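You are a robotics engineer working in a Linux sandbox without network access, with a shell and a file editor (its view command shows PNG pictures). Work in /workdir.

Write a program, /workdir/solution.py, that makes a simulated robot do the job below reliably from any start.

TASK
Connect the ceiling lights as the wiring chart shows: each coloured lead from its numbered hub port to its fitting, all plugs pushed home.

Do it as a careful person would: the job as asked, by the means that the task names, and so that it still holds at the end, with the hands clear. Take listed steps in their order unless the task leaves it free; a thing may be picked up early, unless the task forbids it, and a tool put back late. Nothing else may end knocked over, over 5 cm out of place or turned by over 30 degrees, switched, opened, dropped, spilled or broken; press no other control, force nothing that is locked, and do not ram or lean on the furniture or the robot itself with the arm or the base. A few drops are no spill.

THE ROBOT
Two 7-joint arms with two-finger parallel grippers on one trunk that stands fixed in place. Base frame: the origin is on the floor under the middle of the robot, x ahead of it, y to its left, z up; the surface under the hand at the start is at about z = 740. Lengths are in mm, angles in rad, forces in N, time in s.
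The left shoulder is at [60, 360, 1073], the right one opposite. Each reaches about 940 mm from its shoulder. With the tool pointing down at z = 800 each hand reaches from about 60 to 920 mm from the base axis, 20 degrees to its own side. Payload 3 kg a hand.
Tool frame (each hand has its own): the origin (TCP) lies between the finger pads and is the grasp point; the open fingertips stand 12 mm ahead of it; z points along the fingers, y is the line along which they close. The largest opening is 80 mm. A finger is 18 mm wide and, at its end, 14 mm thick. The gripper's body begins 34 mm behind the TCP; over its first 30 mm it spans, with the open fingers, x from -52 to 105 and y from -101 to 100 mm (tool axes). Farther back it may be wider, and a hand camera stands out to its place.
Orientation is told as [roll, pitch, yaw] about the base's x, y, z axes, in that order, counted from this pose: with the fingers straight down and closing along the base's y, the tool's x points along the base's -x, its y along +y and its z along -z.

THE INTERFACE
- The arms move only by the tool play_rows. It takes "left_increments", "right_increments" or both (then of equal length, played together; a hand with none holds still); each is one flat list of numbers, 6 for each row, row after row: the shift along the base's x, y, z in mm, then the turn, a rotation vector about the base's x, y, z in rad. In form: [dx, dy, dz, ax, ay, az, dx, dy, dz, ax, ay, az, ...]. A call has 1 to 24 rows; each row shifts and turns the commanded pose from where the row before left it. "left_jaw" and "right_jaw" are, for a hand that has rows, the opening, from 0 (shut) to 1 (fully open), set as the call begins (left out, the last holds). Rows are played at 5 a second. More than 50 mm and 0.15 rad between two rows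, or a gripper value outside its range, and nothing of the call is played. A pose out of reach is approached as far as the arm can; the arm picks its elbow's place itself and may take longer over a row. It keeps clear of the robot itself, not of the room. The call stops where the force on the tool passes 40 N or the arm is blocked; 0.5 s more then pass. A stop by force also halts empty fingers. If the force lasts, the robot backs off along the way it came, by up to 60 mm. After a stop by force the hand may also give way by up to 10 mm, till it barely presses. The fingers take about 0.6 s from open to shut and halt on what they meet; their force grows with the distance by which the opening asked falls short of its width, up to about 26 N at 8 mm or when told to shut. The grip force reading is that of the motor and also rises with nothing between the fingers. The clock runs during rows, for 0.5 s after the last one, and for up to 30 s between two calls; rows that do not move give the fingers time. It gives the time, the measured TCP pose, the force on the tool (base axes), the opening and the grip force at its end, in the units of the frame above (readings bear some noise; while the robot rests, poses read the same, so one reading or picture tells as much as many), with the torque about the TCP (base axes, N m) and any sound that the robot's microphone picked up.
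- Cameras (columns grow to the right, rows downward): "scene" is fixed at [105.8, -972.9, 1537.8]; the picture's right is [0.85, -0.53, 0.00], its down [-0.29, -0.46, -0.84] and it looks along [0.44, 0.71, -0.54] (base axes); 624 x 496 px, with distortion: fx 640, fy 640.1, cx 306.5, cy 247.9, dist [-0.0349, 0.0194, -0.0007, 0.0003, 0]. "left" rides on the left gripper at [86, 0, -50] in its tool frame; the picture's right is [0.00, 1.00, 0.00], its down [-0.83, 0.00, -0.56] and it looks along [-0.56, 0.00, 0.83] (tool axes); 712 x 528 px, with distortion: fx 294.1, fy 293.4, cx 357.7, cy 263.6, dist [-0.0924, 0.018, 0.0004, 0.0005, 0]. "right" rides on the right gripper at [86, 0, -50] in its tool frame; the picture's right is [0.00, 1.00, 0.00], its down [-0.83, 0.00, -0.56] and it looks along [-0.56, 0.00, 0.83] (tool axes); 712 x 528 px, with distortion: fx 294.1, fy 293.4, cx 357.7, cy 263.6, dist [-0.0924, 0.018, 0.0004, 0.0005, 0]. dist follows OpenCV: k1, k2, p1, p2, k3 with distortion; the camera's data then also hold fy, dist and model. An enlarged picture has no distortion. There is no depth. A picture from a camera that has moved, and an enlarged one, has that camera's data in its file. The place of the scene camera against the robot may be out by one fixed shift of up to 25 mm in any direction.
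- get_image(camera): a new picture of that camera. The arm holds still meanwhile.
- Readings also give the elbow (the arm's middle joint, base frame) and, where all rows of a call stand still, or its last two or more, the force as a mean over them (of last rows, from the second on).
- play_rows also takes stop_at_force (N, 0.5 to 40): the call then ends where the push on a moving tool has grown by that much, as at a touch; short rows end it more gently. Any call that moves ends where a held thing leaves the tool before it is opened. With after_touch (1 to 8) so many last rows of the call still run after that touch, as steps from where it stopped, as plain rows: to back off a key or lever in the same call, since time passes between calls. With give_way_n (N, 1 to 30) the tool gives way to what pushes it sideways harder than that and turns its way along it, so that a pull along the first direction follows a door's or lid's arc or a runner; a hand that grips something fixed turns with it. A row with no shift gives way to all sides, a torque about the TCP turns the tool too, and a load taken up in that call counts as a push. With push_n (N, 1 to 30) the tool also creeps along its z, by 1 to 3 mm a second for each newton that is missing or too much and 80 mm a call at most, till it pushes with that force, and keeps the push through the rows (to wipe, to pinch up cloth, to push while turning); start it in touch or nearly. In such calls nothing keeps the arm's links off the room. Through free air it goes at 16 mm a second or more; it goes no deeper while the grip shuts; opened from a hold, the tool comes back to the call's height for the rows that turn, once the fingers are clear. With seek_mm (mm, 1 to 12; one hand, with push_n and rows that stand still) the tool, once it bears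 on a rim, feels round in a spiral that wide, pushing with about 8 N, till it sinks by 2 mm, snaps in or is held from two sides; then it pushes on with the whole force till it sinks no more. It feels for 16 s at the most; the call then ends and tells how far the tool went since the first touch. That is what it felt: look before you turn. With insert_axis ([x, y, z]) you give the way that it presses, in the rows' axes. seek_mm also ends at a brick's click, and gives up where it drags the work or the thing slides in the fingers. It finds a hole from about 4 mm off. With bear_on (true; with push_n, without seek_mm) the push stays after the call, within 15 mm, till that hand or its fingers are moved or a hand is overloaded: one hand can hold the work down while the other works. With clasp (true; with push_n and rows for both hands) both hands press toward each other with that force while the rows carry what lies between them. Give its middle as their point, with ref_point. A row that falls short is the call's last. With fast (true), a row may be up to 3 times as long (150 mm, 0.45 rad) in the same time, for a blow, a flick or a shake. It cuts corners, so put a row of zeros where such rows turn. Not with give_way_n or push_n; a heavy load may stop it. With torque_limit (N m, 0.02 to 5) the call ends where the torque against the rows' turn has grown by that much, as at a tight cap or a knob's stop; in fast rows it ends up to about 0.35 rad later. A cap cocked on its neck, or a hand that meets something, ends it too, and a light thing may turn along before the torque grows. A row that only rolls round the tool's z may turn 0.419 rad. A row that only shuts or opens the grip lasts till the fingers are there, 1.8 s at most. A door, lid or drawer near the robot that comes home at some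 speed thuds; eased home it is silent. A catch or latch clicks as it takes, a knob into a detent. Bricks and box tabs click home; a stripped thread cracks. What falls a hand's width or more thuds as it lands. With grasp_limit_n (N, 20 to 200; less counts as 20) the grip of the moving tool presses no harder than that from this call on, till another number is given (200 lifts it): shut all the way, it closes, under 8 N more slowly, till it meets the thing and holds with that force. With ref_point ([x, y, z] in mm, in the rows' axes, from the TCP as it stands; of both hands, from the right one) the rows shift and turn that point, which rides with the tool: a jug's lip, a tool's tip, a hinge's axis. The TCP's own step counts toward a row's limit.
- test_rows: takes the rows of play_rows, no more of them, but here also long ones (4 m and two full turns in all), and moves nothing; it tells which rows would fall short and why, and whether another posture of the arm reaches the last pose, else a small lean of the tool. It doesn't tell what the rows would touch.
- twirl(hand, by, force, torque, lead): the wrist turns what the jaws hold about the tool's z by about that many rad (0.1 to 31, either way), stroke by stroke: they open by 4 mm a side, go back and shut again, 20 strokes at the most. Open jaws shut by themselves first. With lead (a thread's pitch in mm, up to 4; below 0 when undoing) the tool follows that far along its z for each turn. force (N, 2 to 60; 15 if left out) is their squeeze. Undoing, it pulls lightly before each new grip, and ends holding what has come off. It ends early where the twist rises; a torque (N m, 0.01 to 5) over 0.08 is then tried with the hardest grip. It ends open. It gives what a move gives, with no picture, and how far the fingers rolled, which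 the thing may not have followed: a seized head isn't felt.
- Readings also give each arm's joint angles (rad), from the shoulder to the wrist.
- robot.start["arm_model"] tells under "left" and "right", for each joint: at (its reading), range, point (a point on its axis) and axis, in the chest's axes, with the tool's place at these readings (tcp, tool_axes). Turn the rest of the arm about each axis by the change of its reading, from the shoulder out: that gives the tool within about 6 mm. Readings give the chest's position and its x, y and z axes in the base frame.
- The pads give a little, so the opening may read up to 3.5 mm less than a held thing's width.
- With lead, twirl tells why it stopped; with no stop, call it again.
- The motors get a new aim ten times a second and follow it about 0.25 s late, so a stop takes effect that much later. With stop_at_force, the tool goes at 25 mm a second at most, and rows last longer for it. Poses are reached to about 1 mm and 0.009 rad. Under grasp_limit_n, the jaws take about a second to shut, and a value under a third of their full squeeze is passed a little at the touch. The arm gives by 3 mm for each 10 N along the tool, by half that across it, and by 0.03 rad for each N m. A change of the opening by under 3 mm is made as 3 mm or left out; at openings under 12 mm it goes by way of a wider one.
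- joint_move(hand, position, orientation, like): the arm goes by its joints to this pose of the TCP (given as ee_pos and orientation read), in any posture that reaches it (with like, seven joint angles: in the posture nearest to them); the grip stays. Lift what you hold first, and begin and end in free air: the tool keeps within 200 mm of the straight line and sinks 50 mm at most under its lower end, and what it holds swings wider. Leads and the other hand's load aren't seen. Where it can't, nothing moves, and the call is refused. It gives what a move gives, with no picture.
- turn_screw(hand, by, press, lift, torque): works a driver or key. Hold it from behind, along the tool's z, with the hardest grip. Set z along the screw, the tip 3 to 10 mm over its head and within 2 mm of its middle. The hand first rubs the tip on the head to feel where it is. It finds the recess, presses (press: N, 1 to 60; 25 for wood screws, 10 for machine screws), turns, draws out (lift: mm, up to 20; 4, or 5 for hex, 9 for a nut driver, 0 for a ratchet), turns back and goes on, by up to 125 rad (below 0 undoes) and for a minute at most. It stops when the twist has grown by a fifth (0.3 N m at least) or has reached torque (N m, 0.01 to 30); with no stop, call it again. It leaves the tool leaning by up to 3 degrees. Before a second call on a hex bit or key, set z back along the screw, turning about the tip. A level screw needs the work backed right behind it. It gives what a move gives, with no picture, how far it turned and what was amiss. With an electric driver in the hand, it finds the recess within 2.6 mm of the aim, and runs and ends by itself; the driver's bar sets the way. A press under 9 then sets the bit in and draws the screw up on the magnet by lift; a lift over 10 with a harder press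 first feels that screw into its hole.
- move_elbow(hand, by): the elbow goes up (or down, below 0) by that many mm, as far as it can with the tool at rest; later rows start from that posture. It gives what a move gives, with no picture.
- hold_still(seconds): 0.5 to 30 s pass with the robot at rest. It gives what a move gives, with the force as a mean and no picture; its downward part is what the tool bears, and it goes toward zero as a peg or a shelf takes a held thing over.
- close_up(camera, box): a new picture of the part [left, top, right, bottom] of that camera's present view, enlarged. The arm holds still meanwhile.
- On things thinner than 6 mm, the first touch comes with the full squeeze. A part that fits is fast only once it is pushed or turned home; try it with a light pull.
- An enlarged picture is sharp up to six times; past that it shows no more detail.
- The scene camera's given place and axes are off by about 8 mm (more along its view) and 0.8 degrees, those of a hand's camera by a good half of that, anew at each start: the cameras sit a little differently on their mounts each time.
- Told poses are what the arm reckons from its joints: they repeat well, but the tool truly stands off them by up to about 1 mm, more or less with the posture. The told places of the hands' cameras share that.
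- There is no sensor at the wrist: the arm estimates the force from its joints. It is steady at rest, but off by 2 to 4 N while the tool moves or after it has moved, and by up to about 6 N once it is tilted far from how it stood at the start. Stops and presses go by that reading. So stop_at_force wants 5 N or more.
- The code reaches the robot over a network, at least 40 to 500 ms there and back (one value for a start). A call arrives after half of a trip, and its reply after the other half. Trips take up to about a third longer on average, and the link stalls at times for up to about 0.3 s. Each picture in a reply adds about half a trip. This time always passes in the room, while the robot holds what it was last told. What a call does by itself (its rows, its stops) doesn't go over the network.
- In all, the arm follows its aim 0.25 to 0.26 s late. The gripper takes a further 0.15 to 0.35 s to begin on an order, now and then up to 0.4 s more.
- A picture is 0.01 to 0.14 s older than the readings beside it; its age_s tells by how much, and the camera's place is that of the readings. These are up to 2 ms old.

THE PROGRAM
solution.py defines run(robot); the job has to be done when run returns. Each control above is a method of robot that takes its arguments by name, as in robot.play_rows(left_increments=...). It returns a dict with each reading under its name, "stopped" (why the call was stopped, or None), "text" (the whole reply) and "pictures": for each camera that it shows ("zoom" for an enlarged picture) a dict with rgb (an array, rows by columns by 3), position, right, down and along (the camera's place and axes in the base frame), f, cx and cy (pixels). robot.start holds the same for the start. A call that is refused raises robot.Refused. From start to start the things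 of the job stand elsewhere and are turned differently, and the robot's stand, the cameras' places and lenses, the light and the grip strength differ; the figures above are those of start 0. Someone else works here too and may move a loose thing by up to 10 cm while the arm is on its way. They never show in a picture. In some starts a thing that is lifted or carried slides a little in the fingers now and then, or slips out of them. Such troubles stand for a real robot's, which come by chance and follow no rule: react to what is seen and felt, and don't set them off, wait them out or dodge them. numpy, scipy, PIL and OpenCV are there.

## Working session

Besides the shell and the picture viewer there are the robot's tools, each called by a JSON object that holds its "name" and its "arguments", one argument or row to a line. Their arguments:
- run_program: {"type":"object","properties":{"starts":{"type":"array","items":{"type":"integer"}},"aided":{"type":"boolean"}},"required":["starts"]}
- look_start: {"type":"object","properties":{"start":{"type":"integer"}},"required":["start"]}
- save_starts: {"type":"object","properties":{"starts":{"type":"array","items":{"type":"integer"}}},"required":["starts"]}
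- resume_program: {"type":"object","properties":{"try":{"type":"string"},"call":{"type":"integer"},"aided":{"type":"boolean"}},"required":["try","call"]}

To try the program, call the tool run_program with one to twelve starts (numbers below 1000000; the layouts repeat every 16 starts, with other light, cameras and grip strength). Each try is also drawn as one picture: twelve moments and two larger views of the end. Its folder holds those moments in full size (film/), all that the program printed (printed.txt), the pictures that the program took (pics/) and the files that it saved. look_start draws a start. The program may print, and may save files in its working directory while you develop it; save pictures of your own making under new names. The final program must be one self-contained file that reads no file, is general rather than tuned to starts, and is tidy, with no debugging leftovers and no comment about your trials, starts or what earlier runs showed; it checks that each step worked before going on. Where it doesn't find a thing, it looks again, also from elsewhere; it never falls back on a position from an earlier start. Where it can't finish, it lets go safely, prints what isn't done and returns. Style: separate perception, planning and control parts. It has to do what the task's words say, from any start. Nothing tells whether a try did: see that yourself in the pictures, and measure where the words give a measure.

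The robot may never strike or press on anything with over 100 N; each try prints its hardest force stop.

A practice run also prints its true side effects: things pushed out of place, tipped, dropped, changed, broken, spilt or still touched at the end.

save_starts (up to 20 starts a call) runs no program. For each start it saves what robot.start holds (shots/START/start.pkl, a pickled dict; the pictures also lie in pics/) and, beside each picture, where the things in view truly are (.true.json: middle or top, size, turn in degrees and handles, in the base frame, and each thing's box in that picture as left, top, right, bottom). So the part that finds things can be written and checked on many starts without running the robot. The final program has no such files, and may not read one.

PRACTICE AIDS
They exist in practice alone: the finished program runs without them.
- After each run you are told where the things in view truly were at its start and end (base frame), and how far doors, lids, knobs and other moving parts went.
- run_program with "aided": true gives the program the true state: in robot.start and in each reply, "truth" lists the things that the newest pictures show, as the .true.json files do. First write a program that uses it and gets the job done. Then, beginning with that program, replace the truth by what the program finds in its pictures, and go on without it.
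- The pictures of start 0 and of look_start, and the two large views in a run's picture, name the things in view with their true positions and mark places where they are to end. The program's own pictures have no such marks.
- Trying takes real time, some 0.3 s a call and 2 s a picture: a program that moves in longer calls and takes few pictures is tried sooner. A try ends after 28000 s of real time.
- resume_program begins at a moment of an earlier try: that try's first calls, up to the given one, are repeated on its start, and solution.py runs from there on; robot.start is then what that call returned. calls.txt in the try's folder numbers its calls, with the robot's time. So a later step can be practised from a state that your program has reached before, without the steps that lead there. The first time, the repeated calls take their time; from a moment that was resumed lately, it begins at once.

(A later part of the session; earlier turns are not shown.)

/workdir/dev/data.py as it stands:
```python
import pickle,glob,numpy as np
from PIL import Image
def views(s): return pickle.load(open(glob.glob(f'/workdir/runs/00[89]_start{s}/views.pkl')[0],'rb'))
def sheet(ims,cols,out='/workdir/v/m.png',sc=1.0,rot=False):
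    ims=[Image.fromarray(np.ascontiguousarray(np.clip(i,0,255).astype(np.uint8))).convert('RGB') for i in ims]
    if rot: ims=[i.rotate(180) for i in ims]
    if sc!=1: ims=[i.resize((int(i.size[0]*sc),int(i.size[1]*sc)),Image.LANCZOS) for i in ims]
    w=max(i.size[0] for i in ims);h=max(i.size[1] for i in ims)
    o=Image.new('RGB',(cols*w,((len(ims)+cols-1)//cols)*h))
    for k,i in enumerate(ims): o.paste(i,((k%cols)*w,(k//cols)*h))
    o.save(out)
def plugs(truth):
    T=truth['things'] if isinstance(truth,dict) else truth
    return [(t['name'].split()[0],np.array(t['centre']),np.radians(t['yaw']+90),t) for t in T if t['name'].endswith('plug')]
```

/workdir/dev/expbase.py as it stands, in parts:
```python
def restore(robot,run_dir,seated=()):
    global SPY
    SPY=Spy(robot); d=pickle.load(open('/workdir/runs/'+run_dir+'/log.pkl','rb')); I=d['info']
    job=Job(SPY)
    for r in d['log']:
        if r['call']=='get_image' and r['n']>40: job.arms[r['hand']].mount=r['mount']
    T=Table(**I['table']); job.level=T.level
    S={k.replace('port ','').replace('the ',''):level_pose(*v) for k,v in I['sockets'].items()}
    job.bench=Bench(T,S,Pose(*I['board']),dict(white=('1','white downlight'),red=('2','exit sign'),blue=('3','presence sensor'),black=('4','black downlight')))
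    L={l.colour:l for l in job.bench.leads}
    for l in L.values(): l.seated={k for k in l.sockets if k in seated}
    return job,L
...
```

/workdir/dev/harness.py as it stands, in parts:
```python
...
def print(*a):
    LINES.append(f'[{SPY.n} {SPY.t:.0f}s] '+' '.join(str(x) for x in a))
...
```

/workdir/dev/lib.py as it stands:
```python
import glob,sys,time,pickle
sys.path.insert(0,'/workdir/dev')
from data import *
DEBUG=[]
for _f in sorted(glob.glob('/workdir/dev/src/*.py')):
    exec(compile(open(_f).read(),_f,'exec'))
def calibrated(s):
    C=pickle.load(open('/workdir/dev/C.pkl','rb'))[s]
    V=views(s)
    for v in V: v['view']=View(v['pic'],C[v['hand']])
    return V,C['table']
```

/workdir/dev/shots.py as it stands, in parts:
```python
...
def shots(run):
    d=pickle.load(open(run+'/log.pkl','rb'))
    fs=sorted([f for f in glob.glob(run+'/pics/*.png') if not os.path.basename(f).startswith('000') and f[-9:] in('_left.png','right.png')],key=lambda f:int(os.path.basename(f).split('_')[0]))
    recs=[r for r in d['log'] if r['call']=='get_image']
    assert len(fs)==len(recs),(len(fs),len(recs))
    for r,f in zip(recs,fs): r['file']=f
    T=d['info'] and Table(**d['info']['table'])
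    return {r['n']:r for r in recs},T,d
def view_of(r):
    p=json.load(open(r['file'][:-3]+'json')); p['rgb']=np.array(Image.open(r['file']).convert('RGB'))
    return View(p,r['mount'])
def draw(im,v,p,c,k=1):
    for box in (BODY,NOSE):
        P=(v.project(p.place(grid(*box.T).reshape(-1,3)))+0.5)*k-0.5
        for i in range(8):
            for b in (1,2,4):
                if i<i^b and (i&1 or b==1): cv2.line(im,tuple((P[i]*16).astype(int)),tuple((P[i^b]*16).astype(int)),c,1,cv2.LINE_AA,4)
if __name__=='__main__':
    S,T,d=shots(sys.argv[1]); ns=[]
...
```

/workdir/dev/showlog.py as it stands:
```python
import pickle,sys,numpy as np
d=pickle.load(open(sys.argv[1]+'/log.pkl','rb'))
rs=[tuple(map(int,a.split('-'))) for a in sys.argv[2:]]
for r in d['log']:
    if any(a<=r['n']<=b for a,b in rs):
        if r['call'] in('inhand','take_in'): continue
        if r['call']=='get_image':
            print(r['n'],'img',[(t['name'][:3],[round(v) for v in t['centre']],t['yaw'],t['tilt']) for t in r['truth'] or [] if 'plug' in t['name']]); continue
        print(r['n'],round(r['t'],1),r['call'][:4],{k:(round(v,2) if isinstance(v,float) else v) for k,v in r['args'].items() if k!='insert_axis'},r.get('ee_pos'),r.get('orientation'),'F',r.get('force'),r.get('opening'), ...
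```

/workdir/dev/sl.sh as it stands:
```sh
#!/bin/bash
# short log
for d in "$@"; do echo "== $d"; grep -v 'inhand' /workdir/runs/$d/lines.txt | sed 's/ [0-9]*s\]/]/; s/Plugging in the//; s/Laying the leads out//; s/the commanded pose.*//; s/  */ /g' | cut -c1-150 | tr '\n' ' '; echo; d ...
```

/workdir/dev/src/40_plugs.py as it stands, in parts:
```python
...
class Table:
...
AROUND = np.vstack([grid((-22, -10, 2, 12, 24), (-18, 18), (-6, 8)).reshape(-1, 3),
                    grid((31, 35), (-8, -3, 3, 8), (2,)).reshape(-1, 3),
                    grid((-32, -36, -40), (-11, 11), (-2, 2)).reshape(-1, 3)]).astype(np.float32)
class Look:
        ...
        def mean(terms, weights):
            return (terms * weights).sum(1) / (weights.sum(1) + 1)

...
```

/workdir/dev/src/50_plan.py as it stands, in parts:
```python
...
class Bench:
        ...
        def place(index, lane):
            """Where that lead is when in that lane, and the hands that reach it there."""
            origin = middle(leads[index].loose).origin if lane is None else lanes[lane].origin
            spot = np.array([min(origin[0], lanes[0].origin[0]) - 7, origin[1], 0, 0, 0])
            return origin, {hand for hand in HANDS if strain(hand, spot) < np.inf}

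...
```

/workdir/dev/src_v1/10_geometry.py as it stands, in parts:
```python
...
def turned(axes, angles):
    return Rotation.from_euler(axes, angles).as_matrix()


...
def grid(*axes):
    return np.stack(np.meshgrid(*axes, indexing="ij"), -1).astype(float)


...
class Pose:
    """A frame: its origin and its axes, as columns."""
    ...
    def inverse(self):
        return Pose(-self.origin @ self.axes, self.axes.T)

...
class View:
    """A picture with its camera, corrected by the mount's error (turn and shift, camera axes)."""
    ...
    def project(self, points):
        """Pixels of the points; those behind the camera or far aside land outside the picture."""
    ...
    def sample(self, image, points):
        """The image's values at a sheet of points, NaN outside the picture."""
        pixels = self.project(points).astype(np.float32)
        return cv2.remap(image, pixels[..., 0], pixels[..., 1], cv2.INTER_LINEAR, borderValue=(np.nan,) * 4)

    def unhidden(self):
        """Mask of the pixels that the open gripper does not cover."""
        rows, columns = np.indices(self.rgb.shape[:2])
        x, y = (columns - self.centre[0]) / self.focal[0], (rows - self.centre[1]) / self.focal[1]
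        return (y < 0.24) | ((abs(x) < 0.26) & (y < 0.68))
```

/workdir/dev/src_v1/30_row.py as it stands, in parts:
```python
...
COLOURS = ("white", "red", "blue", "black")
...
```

```bash
cd /workdir/dev; python shots.py ../runs/018_start26 100-170; cd ..; python dev/showlog.py runs/018_start26 111-122
```

```text
111 img [('whi', [652, 178, 749], -90.0, 90), ('whi', [654, 207, 749], -91.0, 90), ('red', [674, -381, 749], 66.0, 90), ('red', [650, -432, 749], 64.0, 90), ('blu', [711, 316, 749], 97.0, 90), ('blu', [718, 258, 749], 97.0, 90), ('bla', [653, -207, 749], -87.0, 90), ('bla', [652, -177, 749], -94.0, 90)]
112 229.8 test {} None None F None None None   
113 232.8 play {'left_jaw': 0.0} [722.3, 316.9, 847.8] [-0.007, -0.297, -0.002] F [1.1, -0.3, -2.4] 0.0 29.8   
114 234.2 play {} [722.4, 316.6, 803.3] [0.002, -0.299, 0.005] F [1.1, 2.1, -2.0] 0.0 29.6   
115 238.8 play {'stop_at_force': 6} [723.0, 316.7, 772.2] [0.002, -0.298, -0.004] F [2.2, 2.9, 0.2] 0.0 29.0 stopped in row 18 (left hand): the force on the tool changed by as much as was asked; the commanded pose now l  
116 240.7 play {'push_n': 6} [707.5, 303.6, 771.9] [0.002, -0.305, -0.002] F [5.1, 3.3, 7.1] 0.0 29.5   
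117 242.3 play {} [705.5, 303.2, 787.1] [0.002, -0.305, -0.002] F [0.9, 2.7, -1.0] 0.0 29.4   
118 243.7 play {} [705.2, 302.8, 880.3] [-0.007, -0.302, 0.0] F [2.0, 3.3, -0.7] 0.0 29.6   
119 245.5 play {'left_jaw': 1.0} [693.7, 286.5, 896.2] [0.005, 0.101, -0.004] F [2.7, 1.6, 1.0] 79.6 0.1   
120 img [('whi', [652, 178, 749], -90.0, 90), ('whi', [654, 207, 749], -91.0, 90), ('red', [674, -381, 749], 66.0, 90), ('red', [650, -432, 749], 64.0, 90), ('blu', [699, 306, 749], 100.0, 90), ('blu', [718, 258, 749], 96.0, 90), ('bla', [653, -207, 749], -87.0, 90), ('bla', [652, -177, 749], -94.0, 90)]
121 245.5 test {} None None F None None None   
122 248.2 play {'left_jaw': 0.0} [706.6, 307.6, 844.5] [-0.004, -0.004, 0.004] F [1.4, 2.4, 0.0] 0.0 29.7   
```

View /workdir/v/m.png

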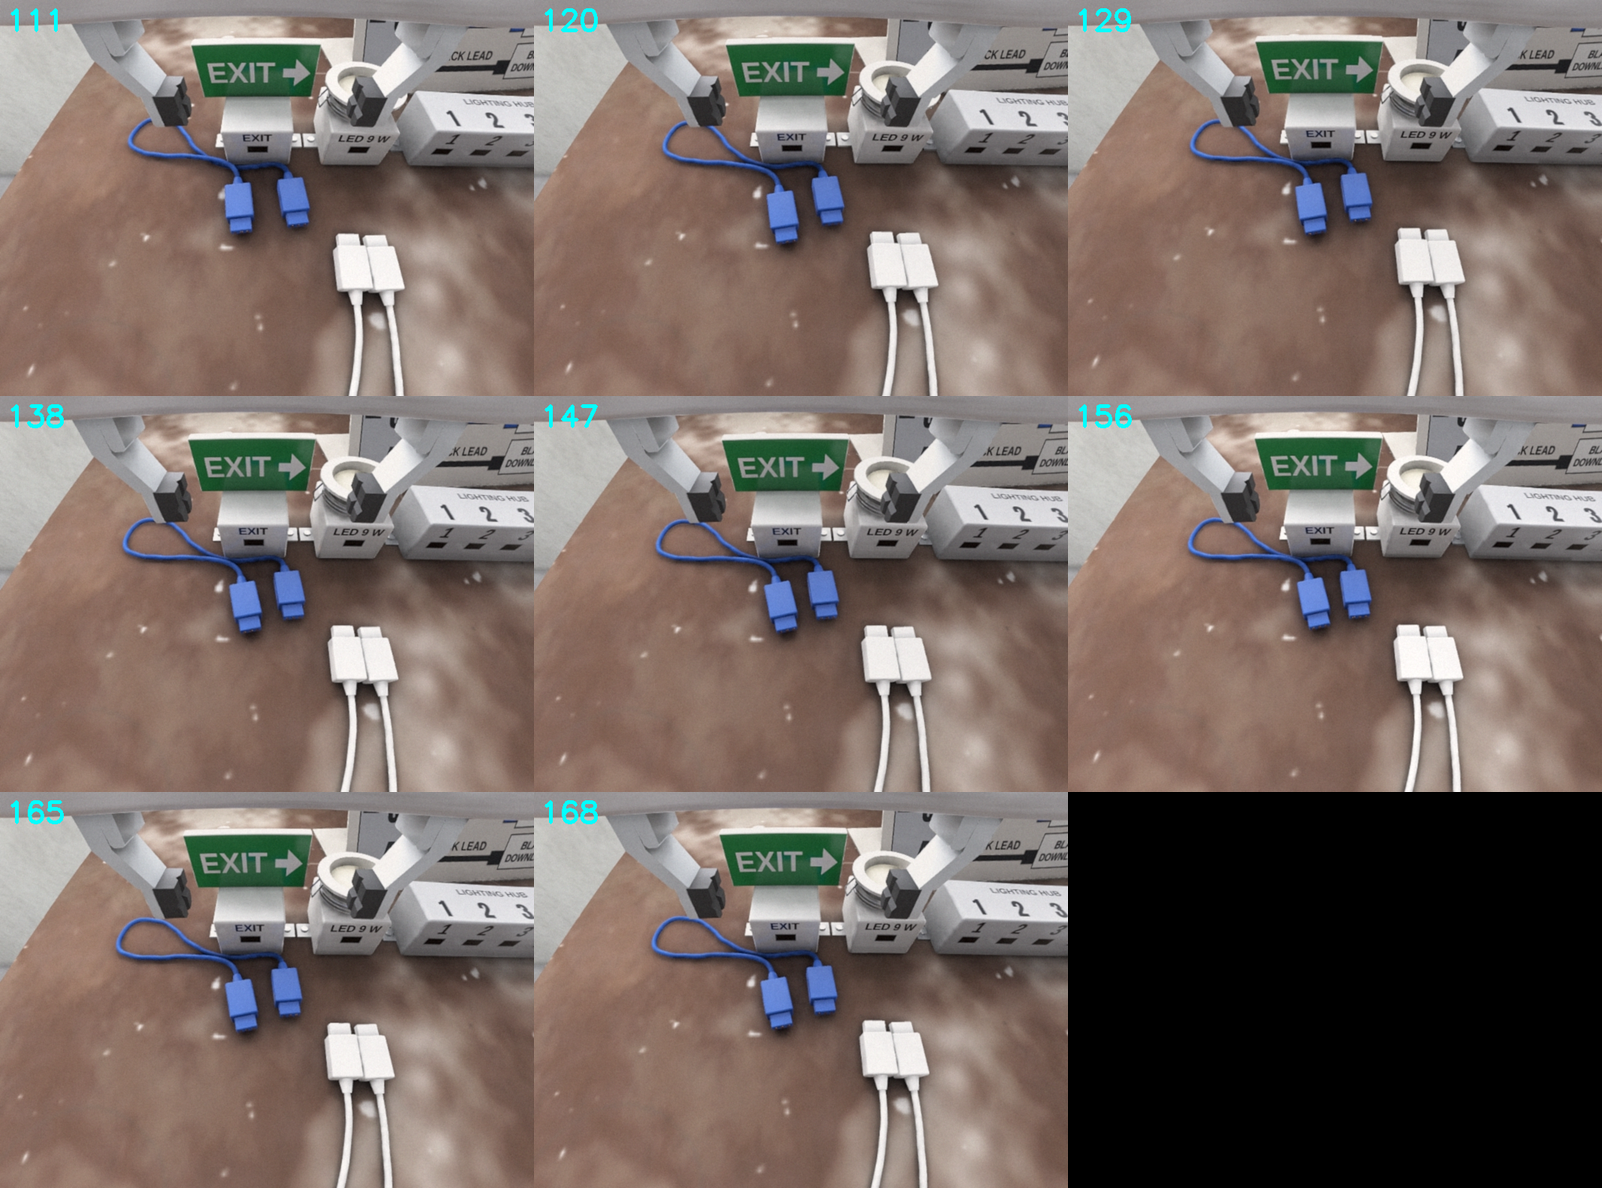

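```bash
cd /workdir; python dev/showlog.py runs/018_start26 120-147 | cut -c1-260 | sed "s/('whi.*('blu', \[\([67][0-9][0-9], [23]\)/.. \1/" ; dev/sl.sh 013_start26 | cut -c1-600
```

```text
120 img [.. 718, 258, 749], 96.0, 90), ('bla', [653, -207, 749], -87.
121 245.5 test {} None None F None None None   
122 248.2 play {'left_jaw': 0.0} [706.6, 307.6, 844.5] [-0.004, -0.004, 0.004] F [1.4, 2.4, 0.0] 0.0 29.7   
123 249.8 play {} [706.3, 306.5, 801.3] [0.0, 0.005, -0.003] F [2.1, 2.4, 1.3] 0.0 29.6   
124 254.3 play {'stop_at_force': 6} [706.9, 306.9, 770.0] [-0.004, -0.002, 0.005] F [1.3, 2.2, 0.9] 0.0 29.3 stopped in row 18 (left hand): the force on the tool changed by as much as was asked; the commanded pose now l  
125 255.8 play {'push_n': 6} [704.9, 299.1, 770.1] [0.007, -0.002, 0.005] F [2.6, 2.3, 3.8] 0.0 30.0   
126 257.4 play {} [703.6, 298.2, 787.6] [0.0, 0.002, 0.005] F [1.6, 2.8, -1.0] 0.0 29.2   
127 259.0 play {} [703.3, 298.5, 880.8] [0.0, 0.002, 0.005] F [-0.2, 2.7, 1.1] 0.0 29.0   
128 260.2 play {'left_jaw': 1.0} [689.4, 281.5, 895.6] [0.0, 0.096, -0.002] F [0.3, 0.5, 0.7] 79.9 0.1   
129 img [.. 717, 258, 749], 96.0, 90), ('bla', [653, -207, 749], -87.
130 260.2 test {} None None F None None None   
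131 262.9 play {'left_jaw': 0.0} [709.3, 307.0, 844.9] [-0.005, 0.002, -0.003] F [0.0, 1.6, 1.2] 0.0 29.6   
132 264.4 play {} [710.2, 306.6, 800.8] [0.004, -0.002, -0.004] F [1.6, 4.2, 1.3] 0.0 29.4   
133 268.9 play {'stop_at_force': 6} [710.7, 306.9, 770.0] [0.004, -0.002, 0.005] F [-0.6, 1.8, -0.1] 0.0 29.2 stopped in row 18 (left hand): the force on the tool changed by as much as was asked; the commanded pose now l  
134 270.6 play {'push_n': 6} [705.3, 300.0, 770.2] [-0.003, -0.003, 0.007] F [1.4, 3.4, 4.9] 0.0 29.7   
135 272.2 play {} [704.0, 298.8, 786.9] [-0.003, -0.003, 0.007] F [1.6, 3.0, 1.4] 0.0 29.3   
136 273.6 play {} [704.0, 298.4, 880.3] [0.0, 0.003, 0.007] F [1.1, 1.0, -0.3] 0.0 30.0   
137 275.3 play {'left_jaw': 1.0} [689.9, 282.1, 895.7] [0.002, 0.094, 0.0] F [3.3, 1.2, 1.2] 79.6 0.1   
138 img [.. 717, 258, 749], 96.0, 90), ('bla', [653, -207, 749], -87.
139 275.3 test {} None None F None None None   
140 278.1 play {'left_jaw': 0.0} [710.0, 307.2, 845.3] [-0.002, 0.003, -0.001] F [1.1, 1.7, -0.1] 0.0 29.7   
141 279.5 play {} [709.6, 306.1, 801.3] [-0.002, 0.003, -0.001] F [0.5, 0.7, 0.1] 0.0 29.4   
142 284.0 play {'stop_at_force': 6} [710.1, 306.4, 770.1] [0.005, 0.0, -0.002] F [0.6, 2.1, -0.9] 0.0 29.3 stopped in row 18 (left hand): the force on the tool changed by as much as was asked; the commanded pose now l  
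143 285.7 play {'push_n': 6} [705.0, 298.4, 770.0] [-0.002, -0.005, -0.002] F [1.7, 3.9, 6.6] 0.0 29.4   
144 287.3 play {} [703.4, 298.4, 785.6] [-0.003, -0.003, -0.002] F [-0.2, 2.1, -0.9] 0.0 29.5   
145 288.7 play {} [703.8, 297.9, 880.6] [0.0, 0.0, -0.002] F [1.4, 2.0, -1.6] 0.0 30.3   
146 289.9 play {'left_jaw': 1.0} [690.4, 281.5, 896.7] [0.003, 0.094, 0.0] F [-0.8, 1.8, -0.6] 79.7 0.2   
147 img [.. 717, 258, 749], 96.0, 90), ('bla', [653, -207, 749], -87.
== 013_start26
[35] gather black [47] carry black to [652. 82. 750.] [63] gather white [74] gather white [79] : the plug was not under the fingertips [82] gather white [93] carry white to [652. 192. 750.] [109] carry black to [ 652. -193. 750.] [125] gather blue [136] gather blue [146] gather blue [157] gather blue [167] gather blue [178] gather blue [189] gather blue [200] carry blue to [652. -83. 750.] [217] gather red [228] carry red to [652. 82. 750.] [244] free blue [256] insert blue port 3 [270] gap 4.9 1 -0.6 snap [276] free blue [287] insert blue presence sensor [300] gap 8.5 1 -0.0 snap [306] free r
```

```bash
cd /workdir/dev; cat lib.py; cat > inh.py <<'E'
from shots import *
from data import sheet
ims=[]
for run in sys.argv[1:]:
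    S,T,d=shots(run)
    for r in d['log']:
        if r['call']=='inhand':
            v=view_of(S[r['n']]); p=Pose(*r['prior']); f=Pose(*r['fit'])
            c=v.project(p.origin).astype(int); k=1.5
            im=cv2.resize(v.rgb,None,fx=k,fy=k,interpolation=cv2.INTER_CUBIC)
            if abs((p.inverse()@f).axes[0,2])>.15: draw(im,v,f,(0,255,0),k)
            x,y=(c*k).astype(int); im=np.ascontiguousarray(im[max(0,y-150):y+130,x-130:x+130]); cv2.putText(im,f"{run[-2:]} {r['n']}",(4,20),0,.6,(0,255,255),2); ims.append(im)
sheet(ims,8,sc=.8)
E
python inh.py ../runs/018_start{17,23,25,26}
```

```text
import glob,sys,time,pickle
sys.path.insert(0,'/workdir/dev')
from data import *
DEBUG=[]
for _f in sorted(glob.glob('/workdir/dev/src/*.py')):
    exec(compile(open(_f).read(),_f,'exec'))
def calibrated(s):
    C=pickle.load(open('/workdir/dev/C.pkl','rb'))[s]
    V=views(s)
    for v in V: v['view']=View(v['pic'],C[v['hand']])
    return V,C['table']
```

View /workdir/v/m.png

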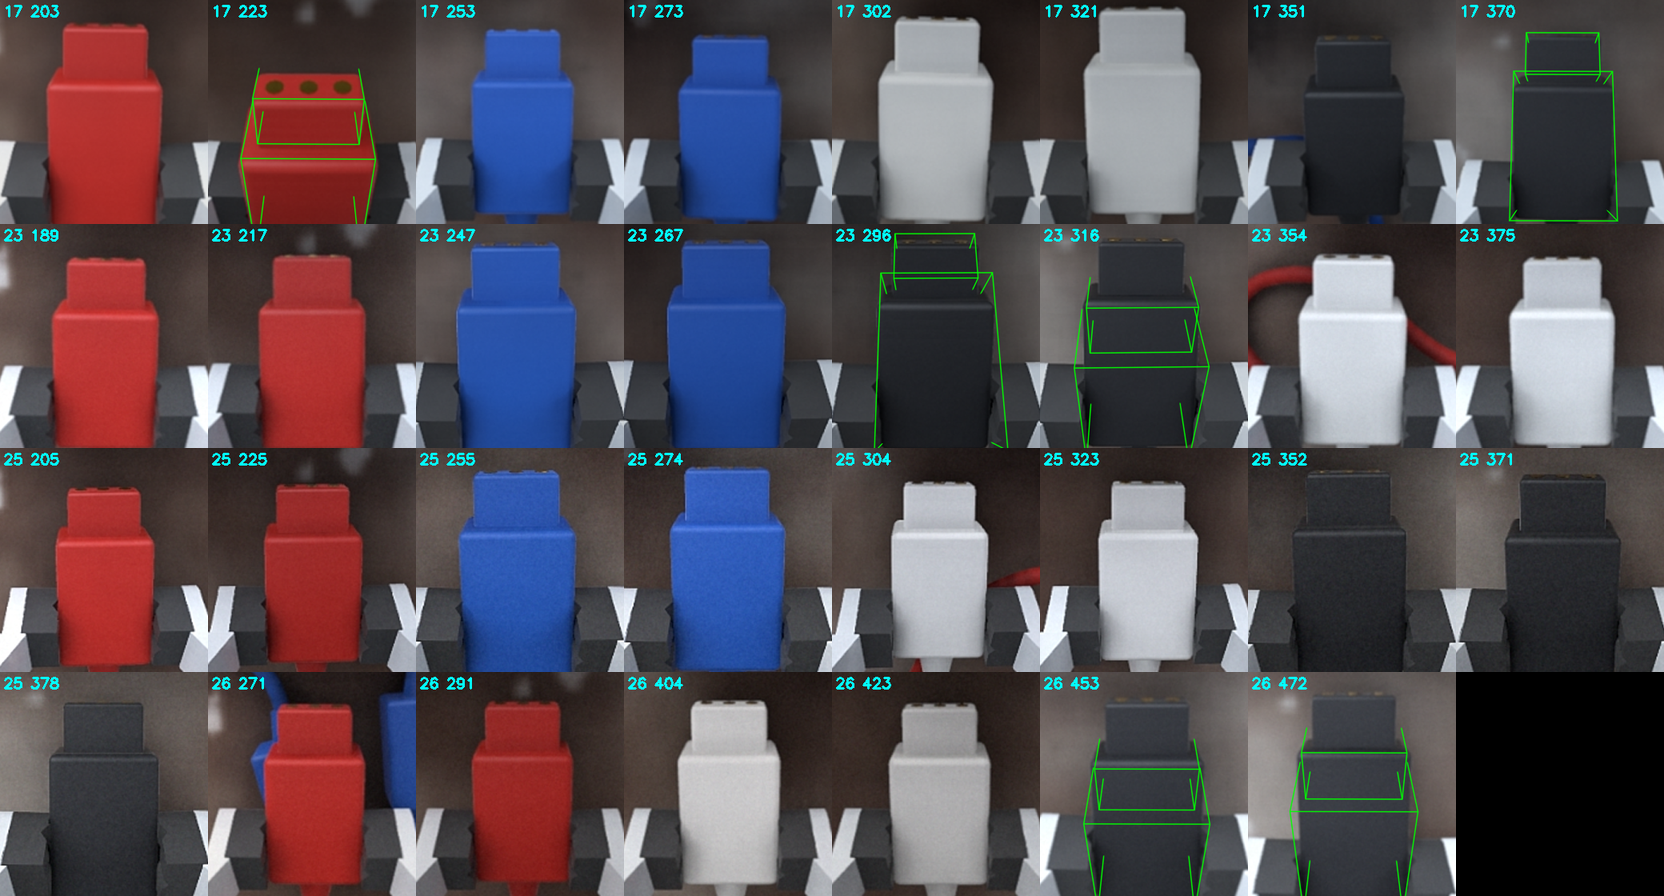

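```bash
cd /workdir/dev; ls; ls ../runs; cat > ds.py <<'E'
"""dataset of aided pictures"""
from shots import *
import functools
@functools.lru_cache(None)
def load(run):
    S,T,d=shots('/workdir/runs/'+run)
    if not d['info']: return []
    log=d['log']; out=[]
    for i,r in enumerate(log):
        if r['call']!='get_image' or r['n']<=36 or r.get('truth') is None: continue
        nxt=log[i+1] if i+1<len(log) else {}
        kind={'take_in':'look','inhand':'held'}.get(nxt.get('call'),'hover')
        out.append(dict(run=run,n=r['n'],kind=kind,rec=r,next=nxt,table=T,info=d['info']))
    return out
def tpose(t):
    return Pose(np.array(t['centre'],float),turned('yz',[-np.radians(t['tilt']-90),np.radians(t['yaw']+90)]))
def truths(e): return [(t['name'].split()[0],tpose(t),t) for t in e['rec']['truth'] if t['name'].endswith('plug')]
def is_seated(p): return abs(p.origin[2]-770.5)<3 and p.origin[0]>750
RUNS=[os.path.basename(p) for p in sorted(glob.glob('/workdir/runs/01[238]_start*')+glob.glob('/workdir/runs/0[2-9]?_start*')) if os.path.exists(p+'/log.pkl')]
if __name__=='__main__':
    from collections import Counter
    for r in RUNS:
        try: print(r,Counter(e['kind'] for e in load(r)))
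        except Exception as ex: print(r,repr(ex))
E
python ds.py
```

```text
C.pkl
E.npy
S.pkl
X.pkl
ba.py
base.py
build.sh
data.py
dims.py
e1.py
e2.py
exp.sh
expbase.py
geo.py
harness.py
inh.py
lib.py
mont.py
shots.py
showlog.py
sl.sh
src
src_v1
t.py
t1.py
t_cal.py
t_plug.py
t_row.py
002_start0
003_start0
004_start0
005_start0
006_start0
007_start1
007_start10
007_start13
007_start3
008_start0
008_start1
008_start2
008_start3
008_start4
008_start5
008_start6
008_start7
009_start10
009_start11
009_start12
009_start13
009_start14
009_start15
009_start8
009_start9
010_start0
011_start0
012_start16
012_start17
012_start18
012_start19
012_start20
012_start21
013_start22
013_start23
013_start24
013_start25
013_start26
013_start27
013_start28
013_start29
013_start30
013_start31
014_start25
015_start25
016_start25
017_start17
018_start17
018_start23
018_start25
018_start26
012_start16 Counter({'look': 23, 'held': 18, 'hover': 16})
012_start17 Counter({'look': 49, 'hover': 25, 'held': 10})
012_start18 Counter({'look': 25, 'held': 16, 'hover': 15})
012_start19 Counter({'look': 27, 'held': 16, 'hover': 15})
012_start20 Counter({'look': 24, 'held': 18, 'hover': 15})
012_start21 Counter({'look': 23, 'held': 16, 'hover': 15})
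013_start22 Counter({'look': 29, 'held': 22, 'hover': 19})
013_start23 Counter({'look': 29, 'hover': 20, 'held': 14})
013_start24 Counter({'look': 24, 'held': 16, 'hover': 15})
013_start25 Counter({'look': 33, 'hover': 16, 'held': 14})
013_start26 Counter({'look': 37, 'hover': 14, 'held': 14})
013_start27 Counter({'look': 25, 'hover': 16, 'held': 16})
013_start28 Counter({'look': 27, 'held': 16, 'hover': 15})
013_start29 Counter({'look': 25, 'hover': 16, 'held': 16})
013_start30 Counter({'look': 23, 'held': 16, 'hover': 15})
013_start31 Counter()
018_start17 Counter({'look': 23, 'hover': 15, 'held': 8})
018_start23 Counter({'look': 24, 'hover': 15, 'held': 8})
018_start25 Counter({'look': 24, 'hover': 15, 'held': 9})
018_start26 Counter({'look': 58, 'hover': 12, 'held': 6})
```

```bash
cd /workdir/dev; cat > crops.py <<'E'
from ds import *
from data import sheet
colour,kind=sys.argv[1:3]; rng=np.random.default_rng(int(sys.argv[3]) if len(sys.argv)>3 else 0)
items=[]
for run in RUNS:
    for e in load(run):
        if e['kind']!=kind: continue
        tcp=e['rec']['pose'][0]
        for c,p,t in truths(e):
            if c==colour and not is_seated(p) and np.linalg.norm((p.origin-tcp)[:2])<(70 if kind=='look' else 30): items.append((e,p))
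print(len(items)); ims=[]
for k in sorted(rng.choice(len(items),min(48,len(items)),replace=False)):
    e,p=items[k]; v=view_of(e['rec']); x,y=v.project(p.origin); r=60*294/np.linalg.norm(p.origin-v.origin)
    im=cv2.warpAffine(v.rgb,np.array([[100/r,0,100-x*100/r],[0,100/r,100-y*100/r]]),(200,200),flags=cv2.INTER_CUBIC)
    cv2.putText(im,f"{e['run'][2]}:{e['run'][-2:]} {e['n']}",(4,16),0,.5,(0,255,255),1); ims.append(im)
sheet(ims,8)
E
python crops.py black look; cp ../v/m.png ../v/m1.png; python crops.py black hover
```

```text
214
97
```

View /workdir/v/m1.png

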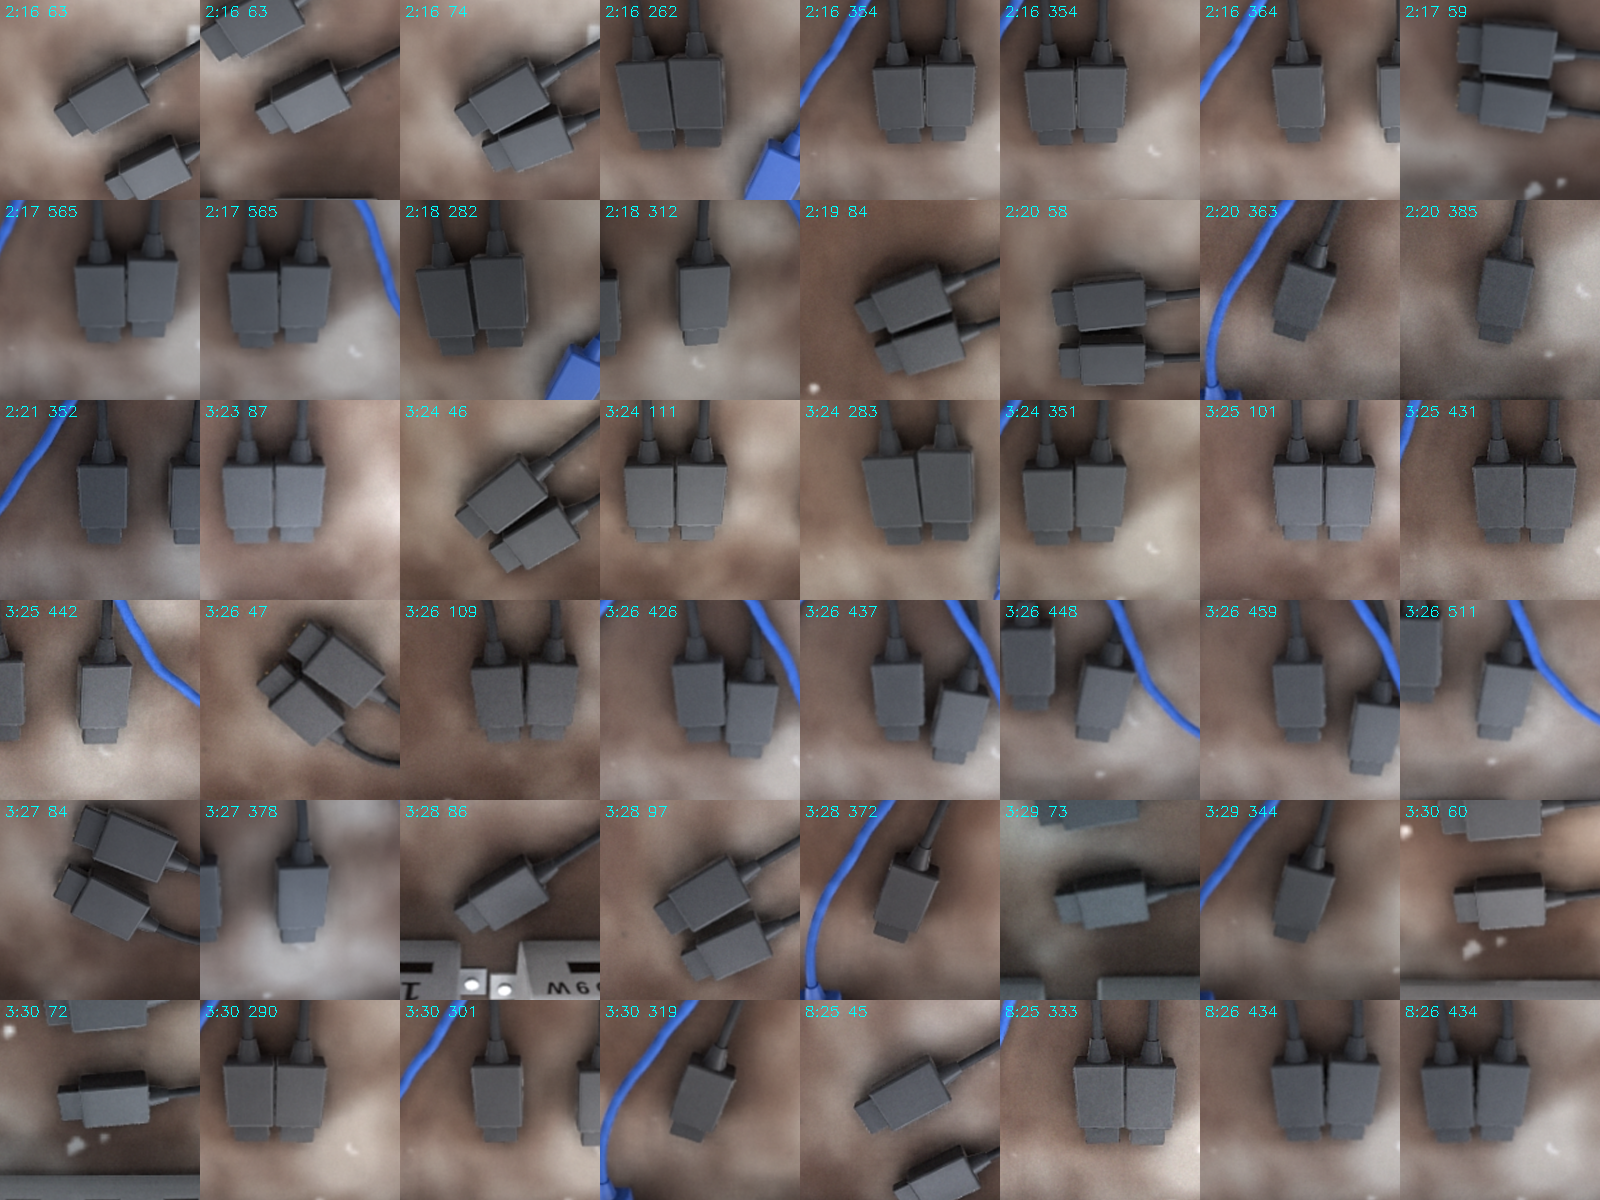

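View /workdir/v/m.png

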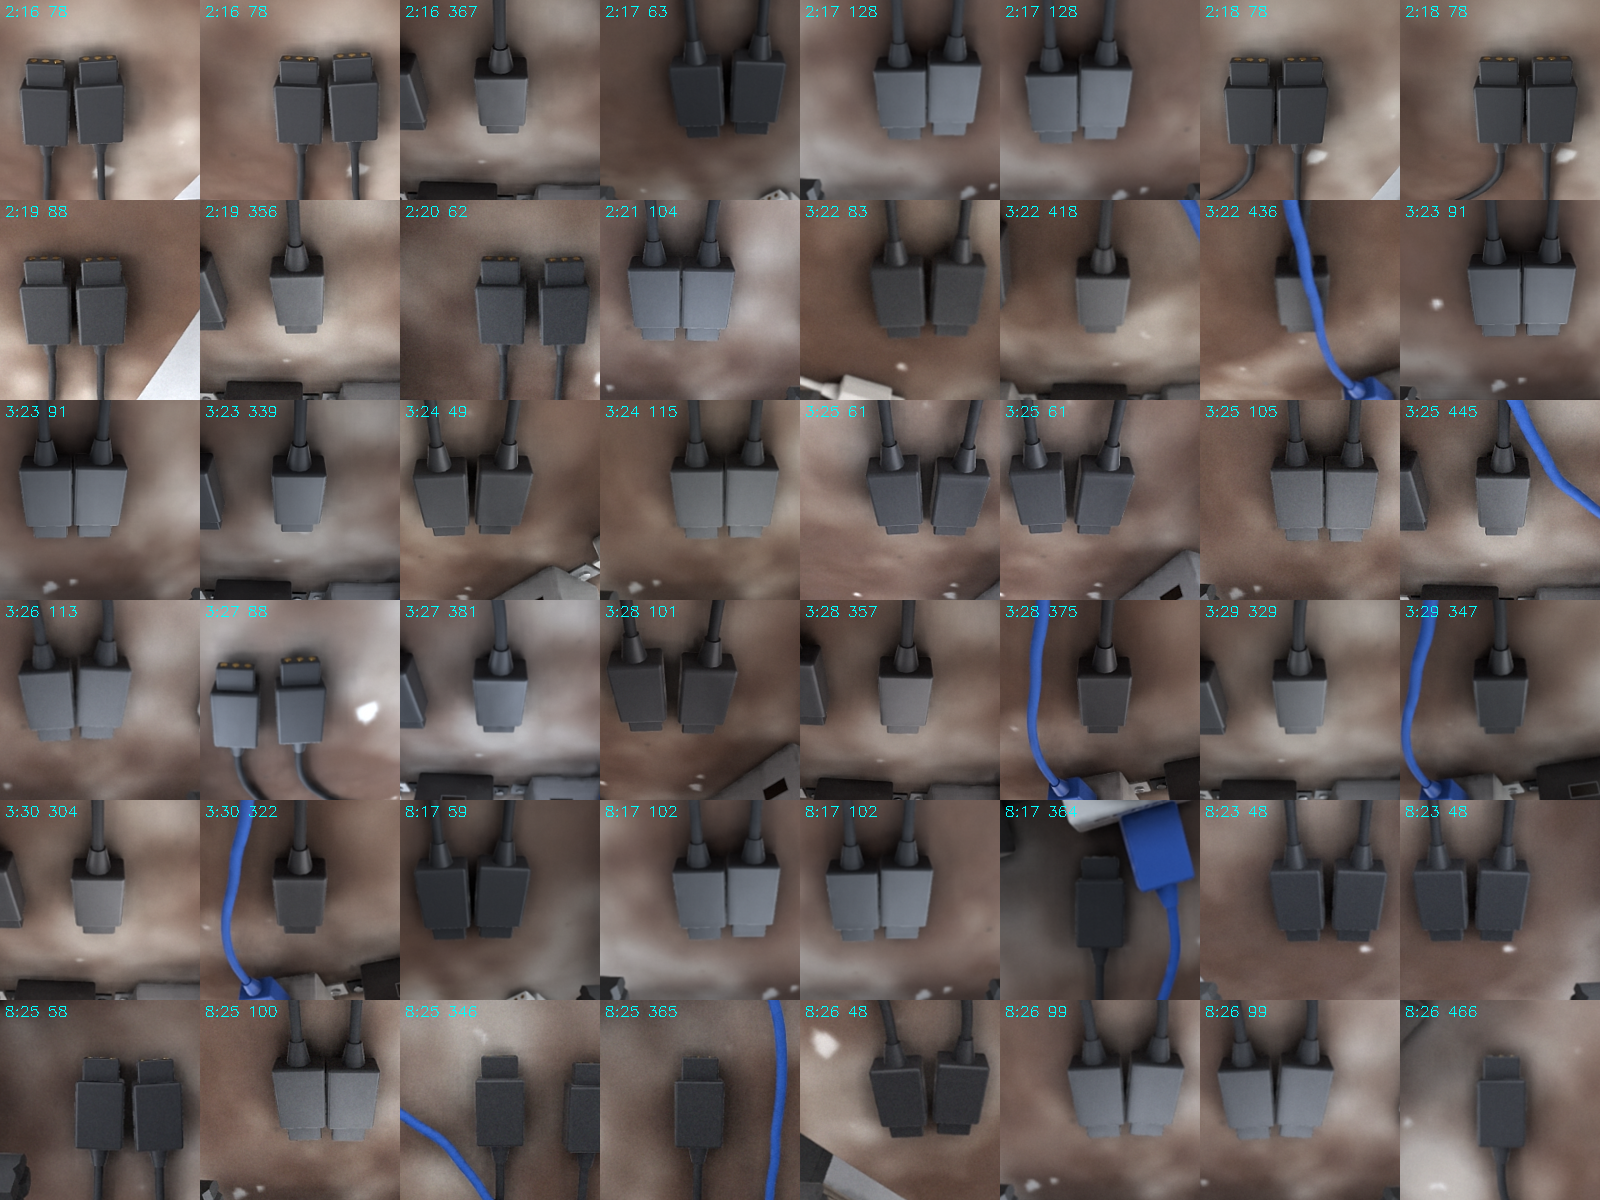

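```bash
cd /workdir/dev; cat > cache.py <<'E'
"""cache pictures as npy for fast experiments"""
from ds import *
out=[]
for run in RUNS:
    for e in load(run):
        r=e['rec']; p=json.load(open(r['file'][:-3]+'json')); p['rgb']=np.array(Image.open(r['file']).convert('RGB'))
        os.makedirs('/tmp/pc',exist_ok=True); f=f"/tmp/pc/{run}_{e['n']}.pkl"
        if not os.path.exists(f): pickle.dump(p,open(f,'wb'))
        nx=e['next']
        out.append(dict(run=run,n=e['n'],kind=e['kind'],file=f,mount=r['mount'],tcp=r['pose'],hand=r['hand'],truth=[(c,p.origin,p.axes) for c,p,t in truths(e)],table=vars(e['table']),info=e['info'],
                        aim=nx.get('aim'),seated=nx.get('seated'),prior=nx.get('prior'),colour=nx.get('colour')))
pickle.dump(out,open('/tmp/pc/index.pkl','wb')); print(len(out))
E
python cache.py; df -h /tmp | tail -1; cat > pc.py <<'E'
from lib import *
import json,os
from shots import draw
np.set_printoptions(precision=2,suppress=True,linewidth=200)
IDX=pickle.load(open('/tmp/pc/index.pkl','rb'))
def vw(e): return View(pickle.load(open(e['file'],'rb')),e['mount'])
def tr(e): return [(c,Pose(o,a)) for c,o,a in e['truth']]
def seated(p): return abs(p.origin[2]-770.5)<3 and p.origin[0]>750
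def aim(e): return e['aim'] if e['aim'] is not None else np.r_[e['tcp'][0][:2],e['table']['level']]
def get(run,n): return next(e for e in IDX if e['run'].endswith(str(run)) and e['n']==n)
E
cat > st.py <<'E'
from pc import *
R=[]
for e in IDX:
    if e['kind']=='held': continue
    v=vw(e); T=Table(**e['table']); tones=cv2.GaussianBlur(np.log(v.rgb.astype(np.float32)+8),(0,0),1.0); clear=v.unhidden()
    tn=np.where(clear[...,None],tones,np.nan)
    top=v.sample(tn,T.sheet(4,aim(e),300)[:55]); g=np.median(tones[-12:,200:-200].reshape(-1,3),axis=0)
    top=top[np.isfinite(top[...,0])]-g
    wood=np.median(top[top[:,0]-top[:,2]>=np.median(top[:,0]-top[:,2])*.8-.01],axis=0)
    for c,p in tr(e):
        if seated(p) or np.linalg.norm((p.origin-aim(e))[:2])>190 or p.axes[2,0]>.1: continue
        s=lambda P: np.nanmedian(v.sample(tn,p.place(P)[None])[0],axis=0)-g
        a=s(grid((-20,-10,0,8),(-8,0,8),(9,)).reshape(-1,3)); b=s(grid((-30,-34,-38,-42),(0,),(2,)).reshape(-1,3)); o=s(AROUND)
        if np.isfinite(a+b+o).all(): R.append((COLOURS.index(c),e['kind']=='hover',int(e['run'][-2:]),e['n'],*a,*b,*o,*wood,*g))
R=np.array(R); np.save('/tmp/pc/R.npy',R); print(R.shape)
E
python st.py 2>&1 | grep -v Warn | tail -3; cat > st2.py <<'E'
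import numpy as np
from PIL import Image,ImageDraw
R=np.load('/tmp/pc/R.npy'); a,b,o,w,g=(R[:,4+3*k:7+3*k] for k in range(5))
im=Image.new('RGB',(1600,1000),'white'); D=ImageDraw.Draw(im)
def plot(k,x,y,xr,yr,title):
    ox,oy=(k%3)*530+20,(k//3)*500+20
    X=lambda x:ox+(x-xr[0])/(xr[1]-xr[0])*480; Y=lambda y:oy+460-(y-yr[0])/(yr[1]-yr[0])*460
    for t in np.linspace(*xr,9): D.line([X(t),Y(yr[0]),X(t),Y(yr[1])],'#ddd'); D.text((X(t),Y(yr[0])),f'{t:.2f}','black')
    for t in np.linspace(*yr,9): D.line([X(xr[0]),Y(t),X(xr[1]),Y(t)],'#ddd'); D.text((X(xr[0])-18,Y(t)),f'{t:.1f}','black')
    D.text((ox+100,oy-15),title,'black')
    for c,xx,yy in zip(R[:,0],x,y): D.ellipse([X(xx)-1.5,Y(yy)-1.5,X(xx)+1.5,Y(yy)+1.5],['orange','red','blue','black'][int(c)])
L=lambda t:t.mean(1); W=lambda t:t[:,0]-t[:,2]
plot(0,W(a),L(a)-L(w),(-.4,.4),(-1.2,2),'top: warmth vs light rel wood')
plot(1,W(b),L(b)-L(w),(-.4,.4),(-1.2,2),'boot')
plot(2,W(o),L(o)-L(w),(-.4,.4),(-1.2,2),'around')
plot(3,W(a)-W(o),L(a)-L(o),(-.4,.4),(-1.2,2),'top rel around')
plot(4,W(w),L(w),(-.2,.6),(-2,1.2),'wood')
plot(5,W(a),L(a)+L(g),(-.4,.4),(3.2,5.6),'top abs light')
im.save('/workdir/v/m.png')
E
python st2.py
```

```text
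1125
/dev/vda        252G  4.3G   77G   6% /
  s=lambda P: np.nanmedian(v.sample(tn,p.place(P)[None])[0],axis=0)-g
(2458, 19)
```

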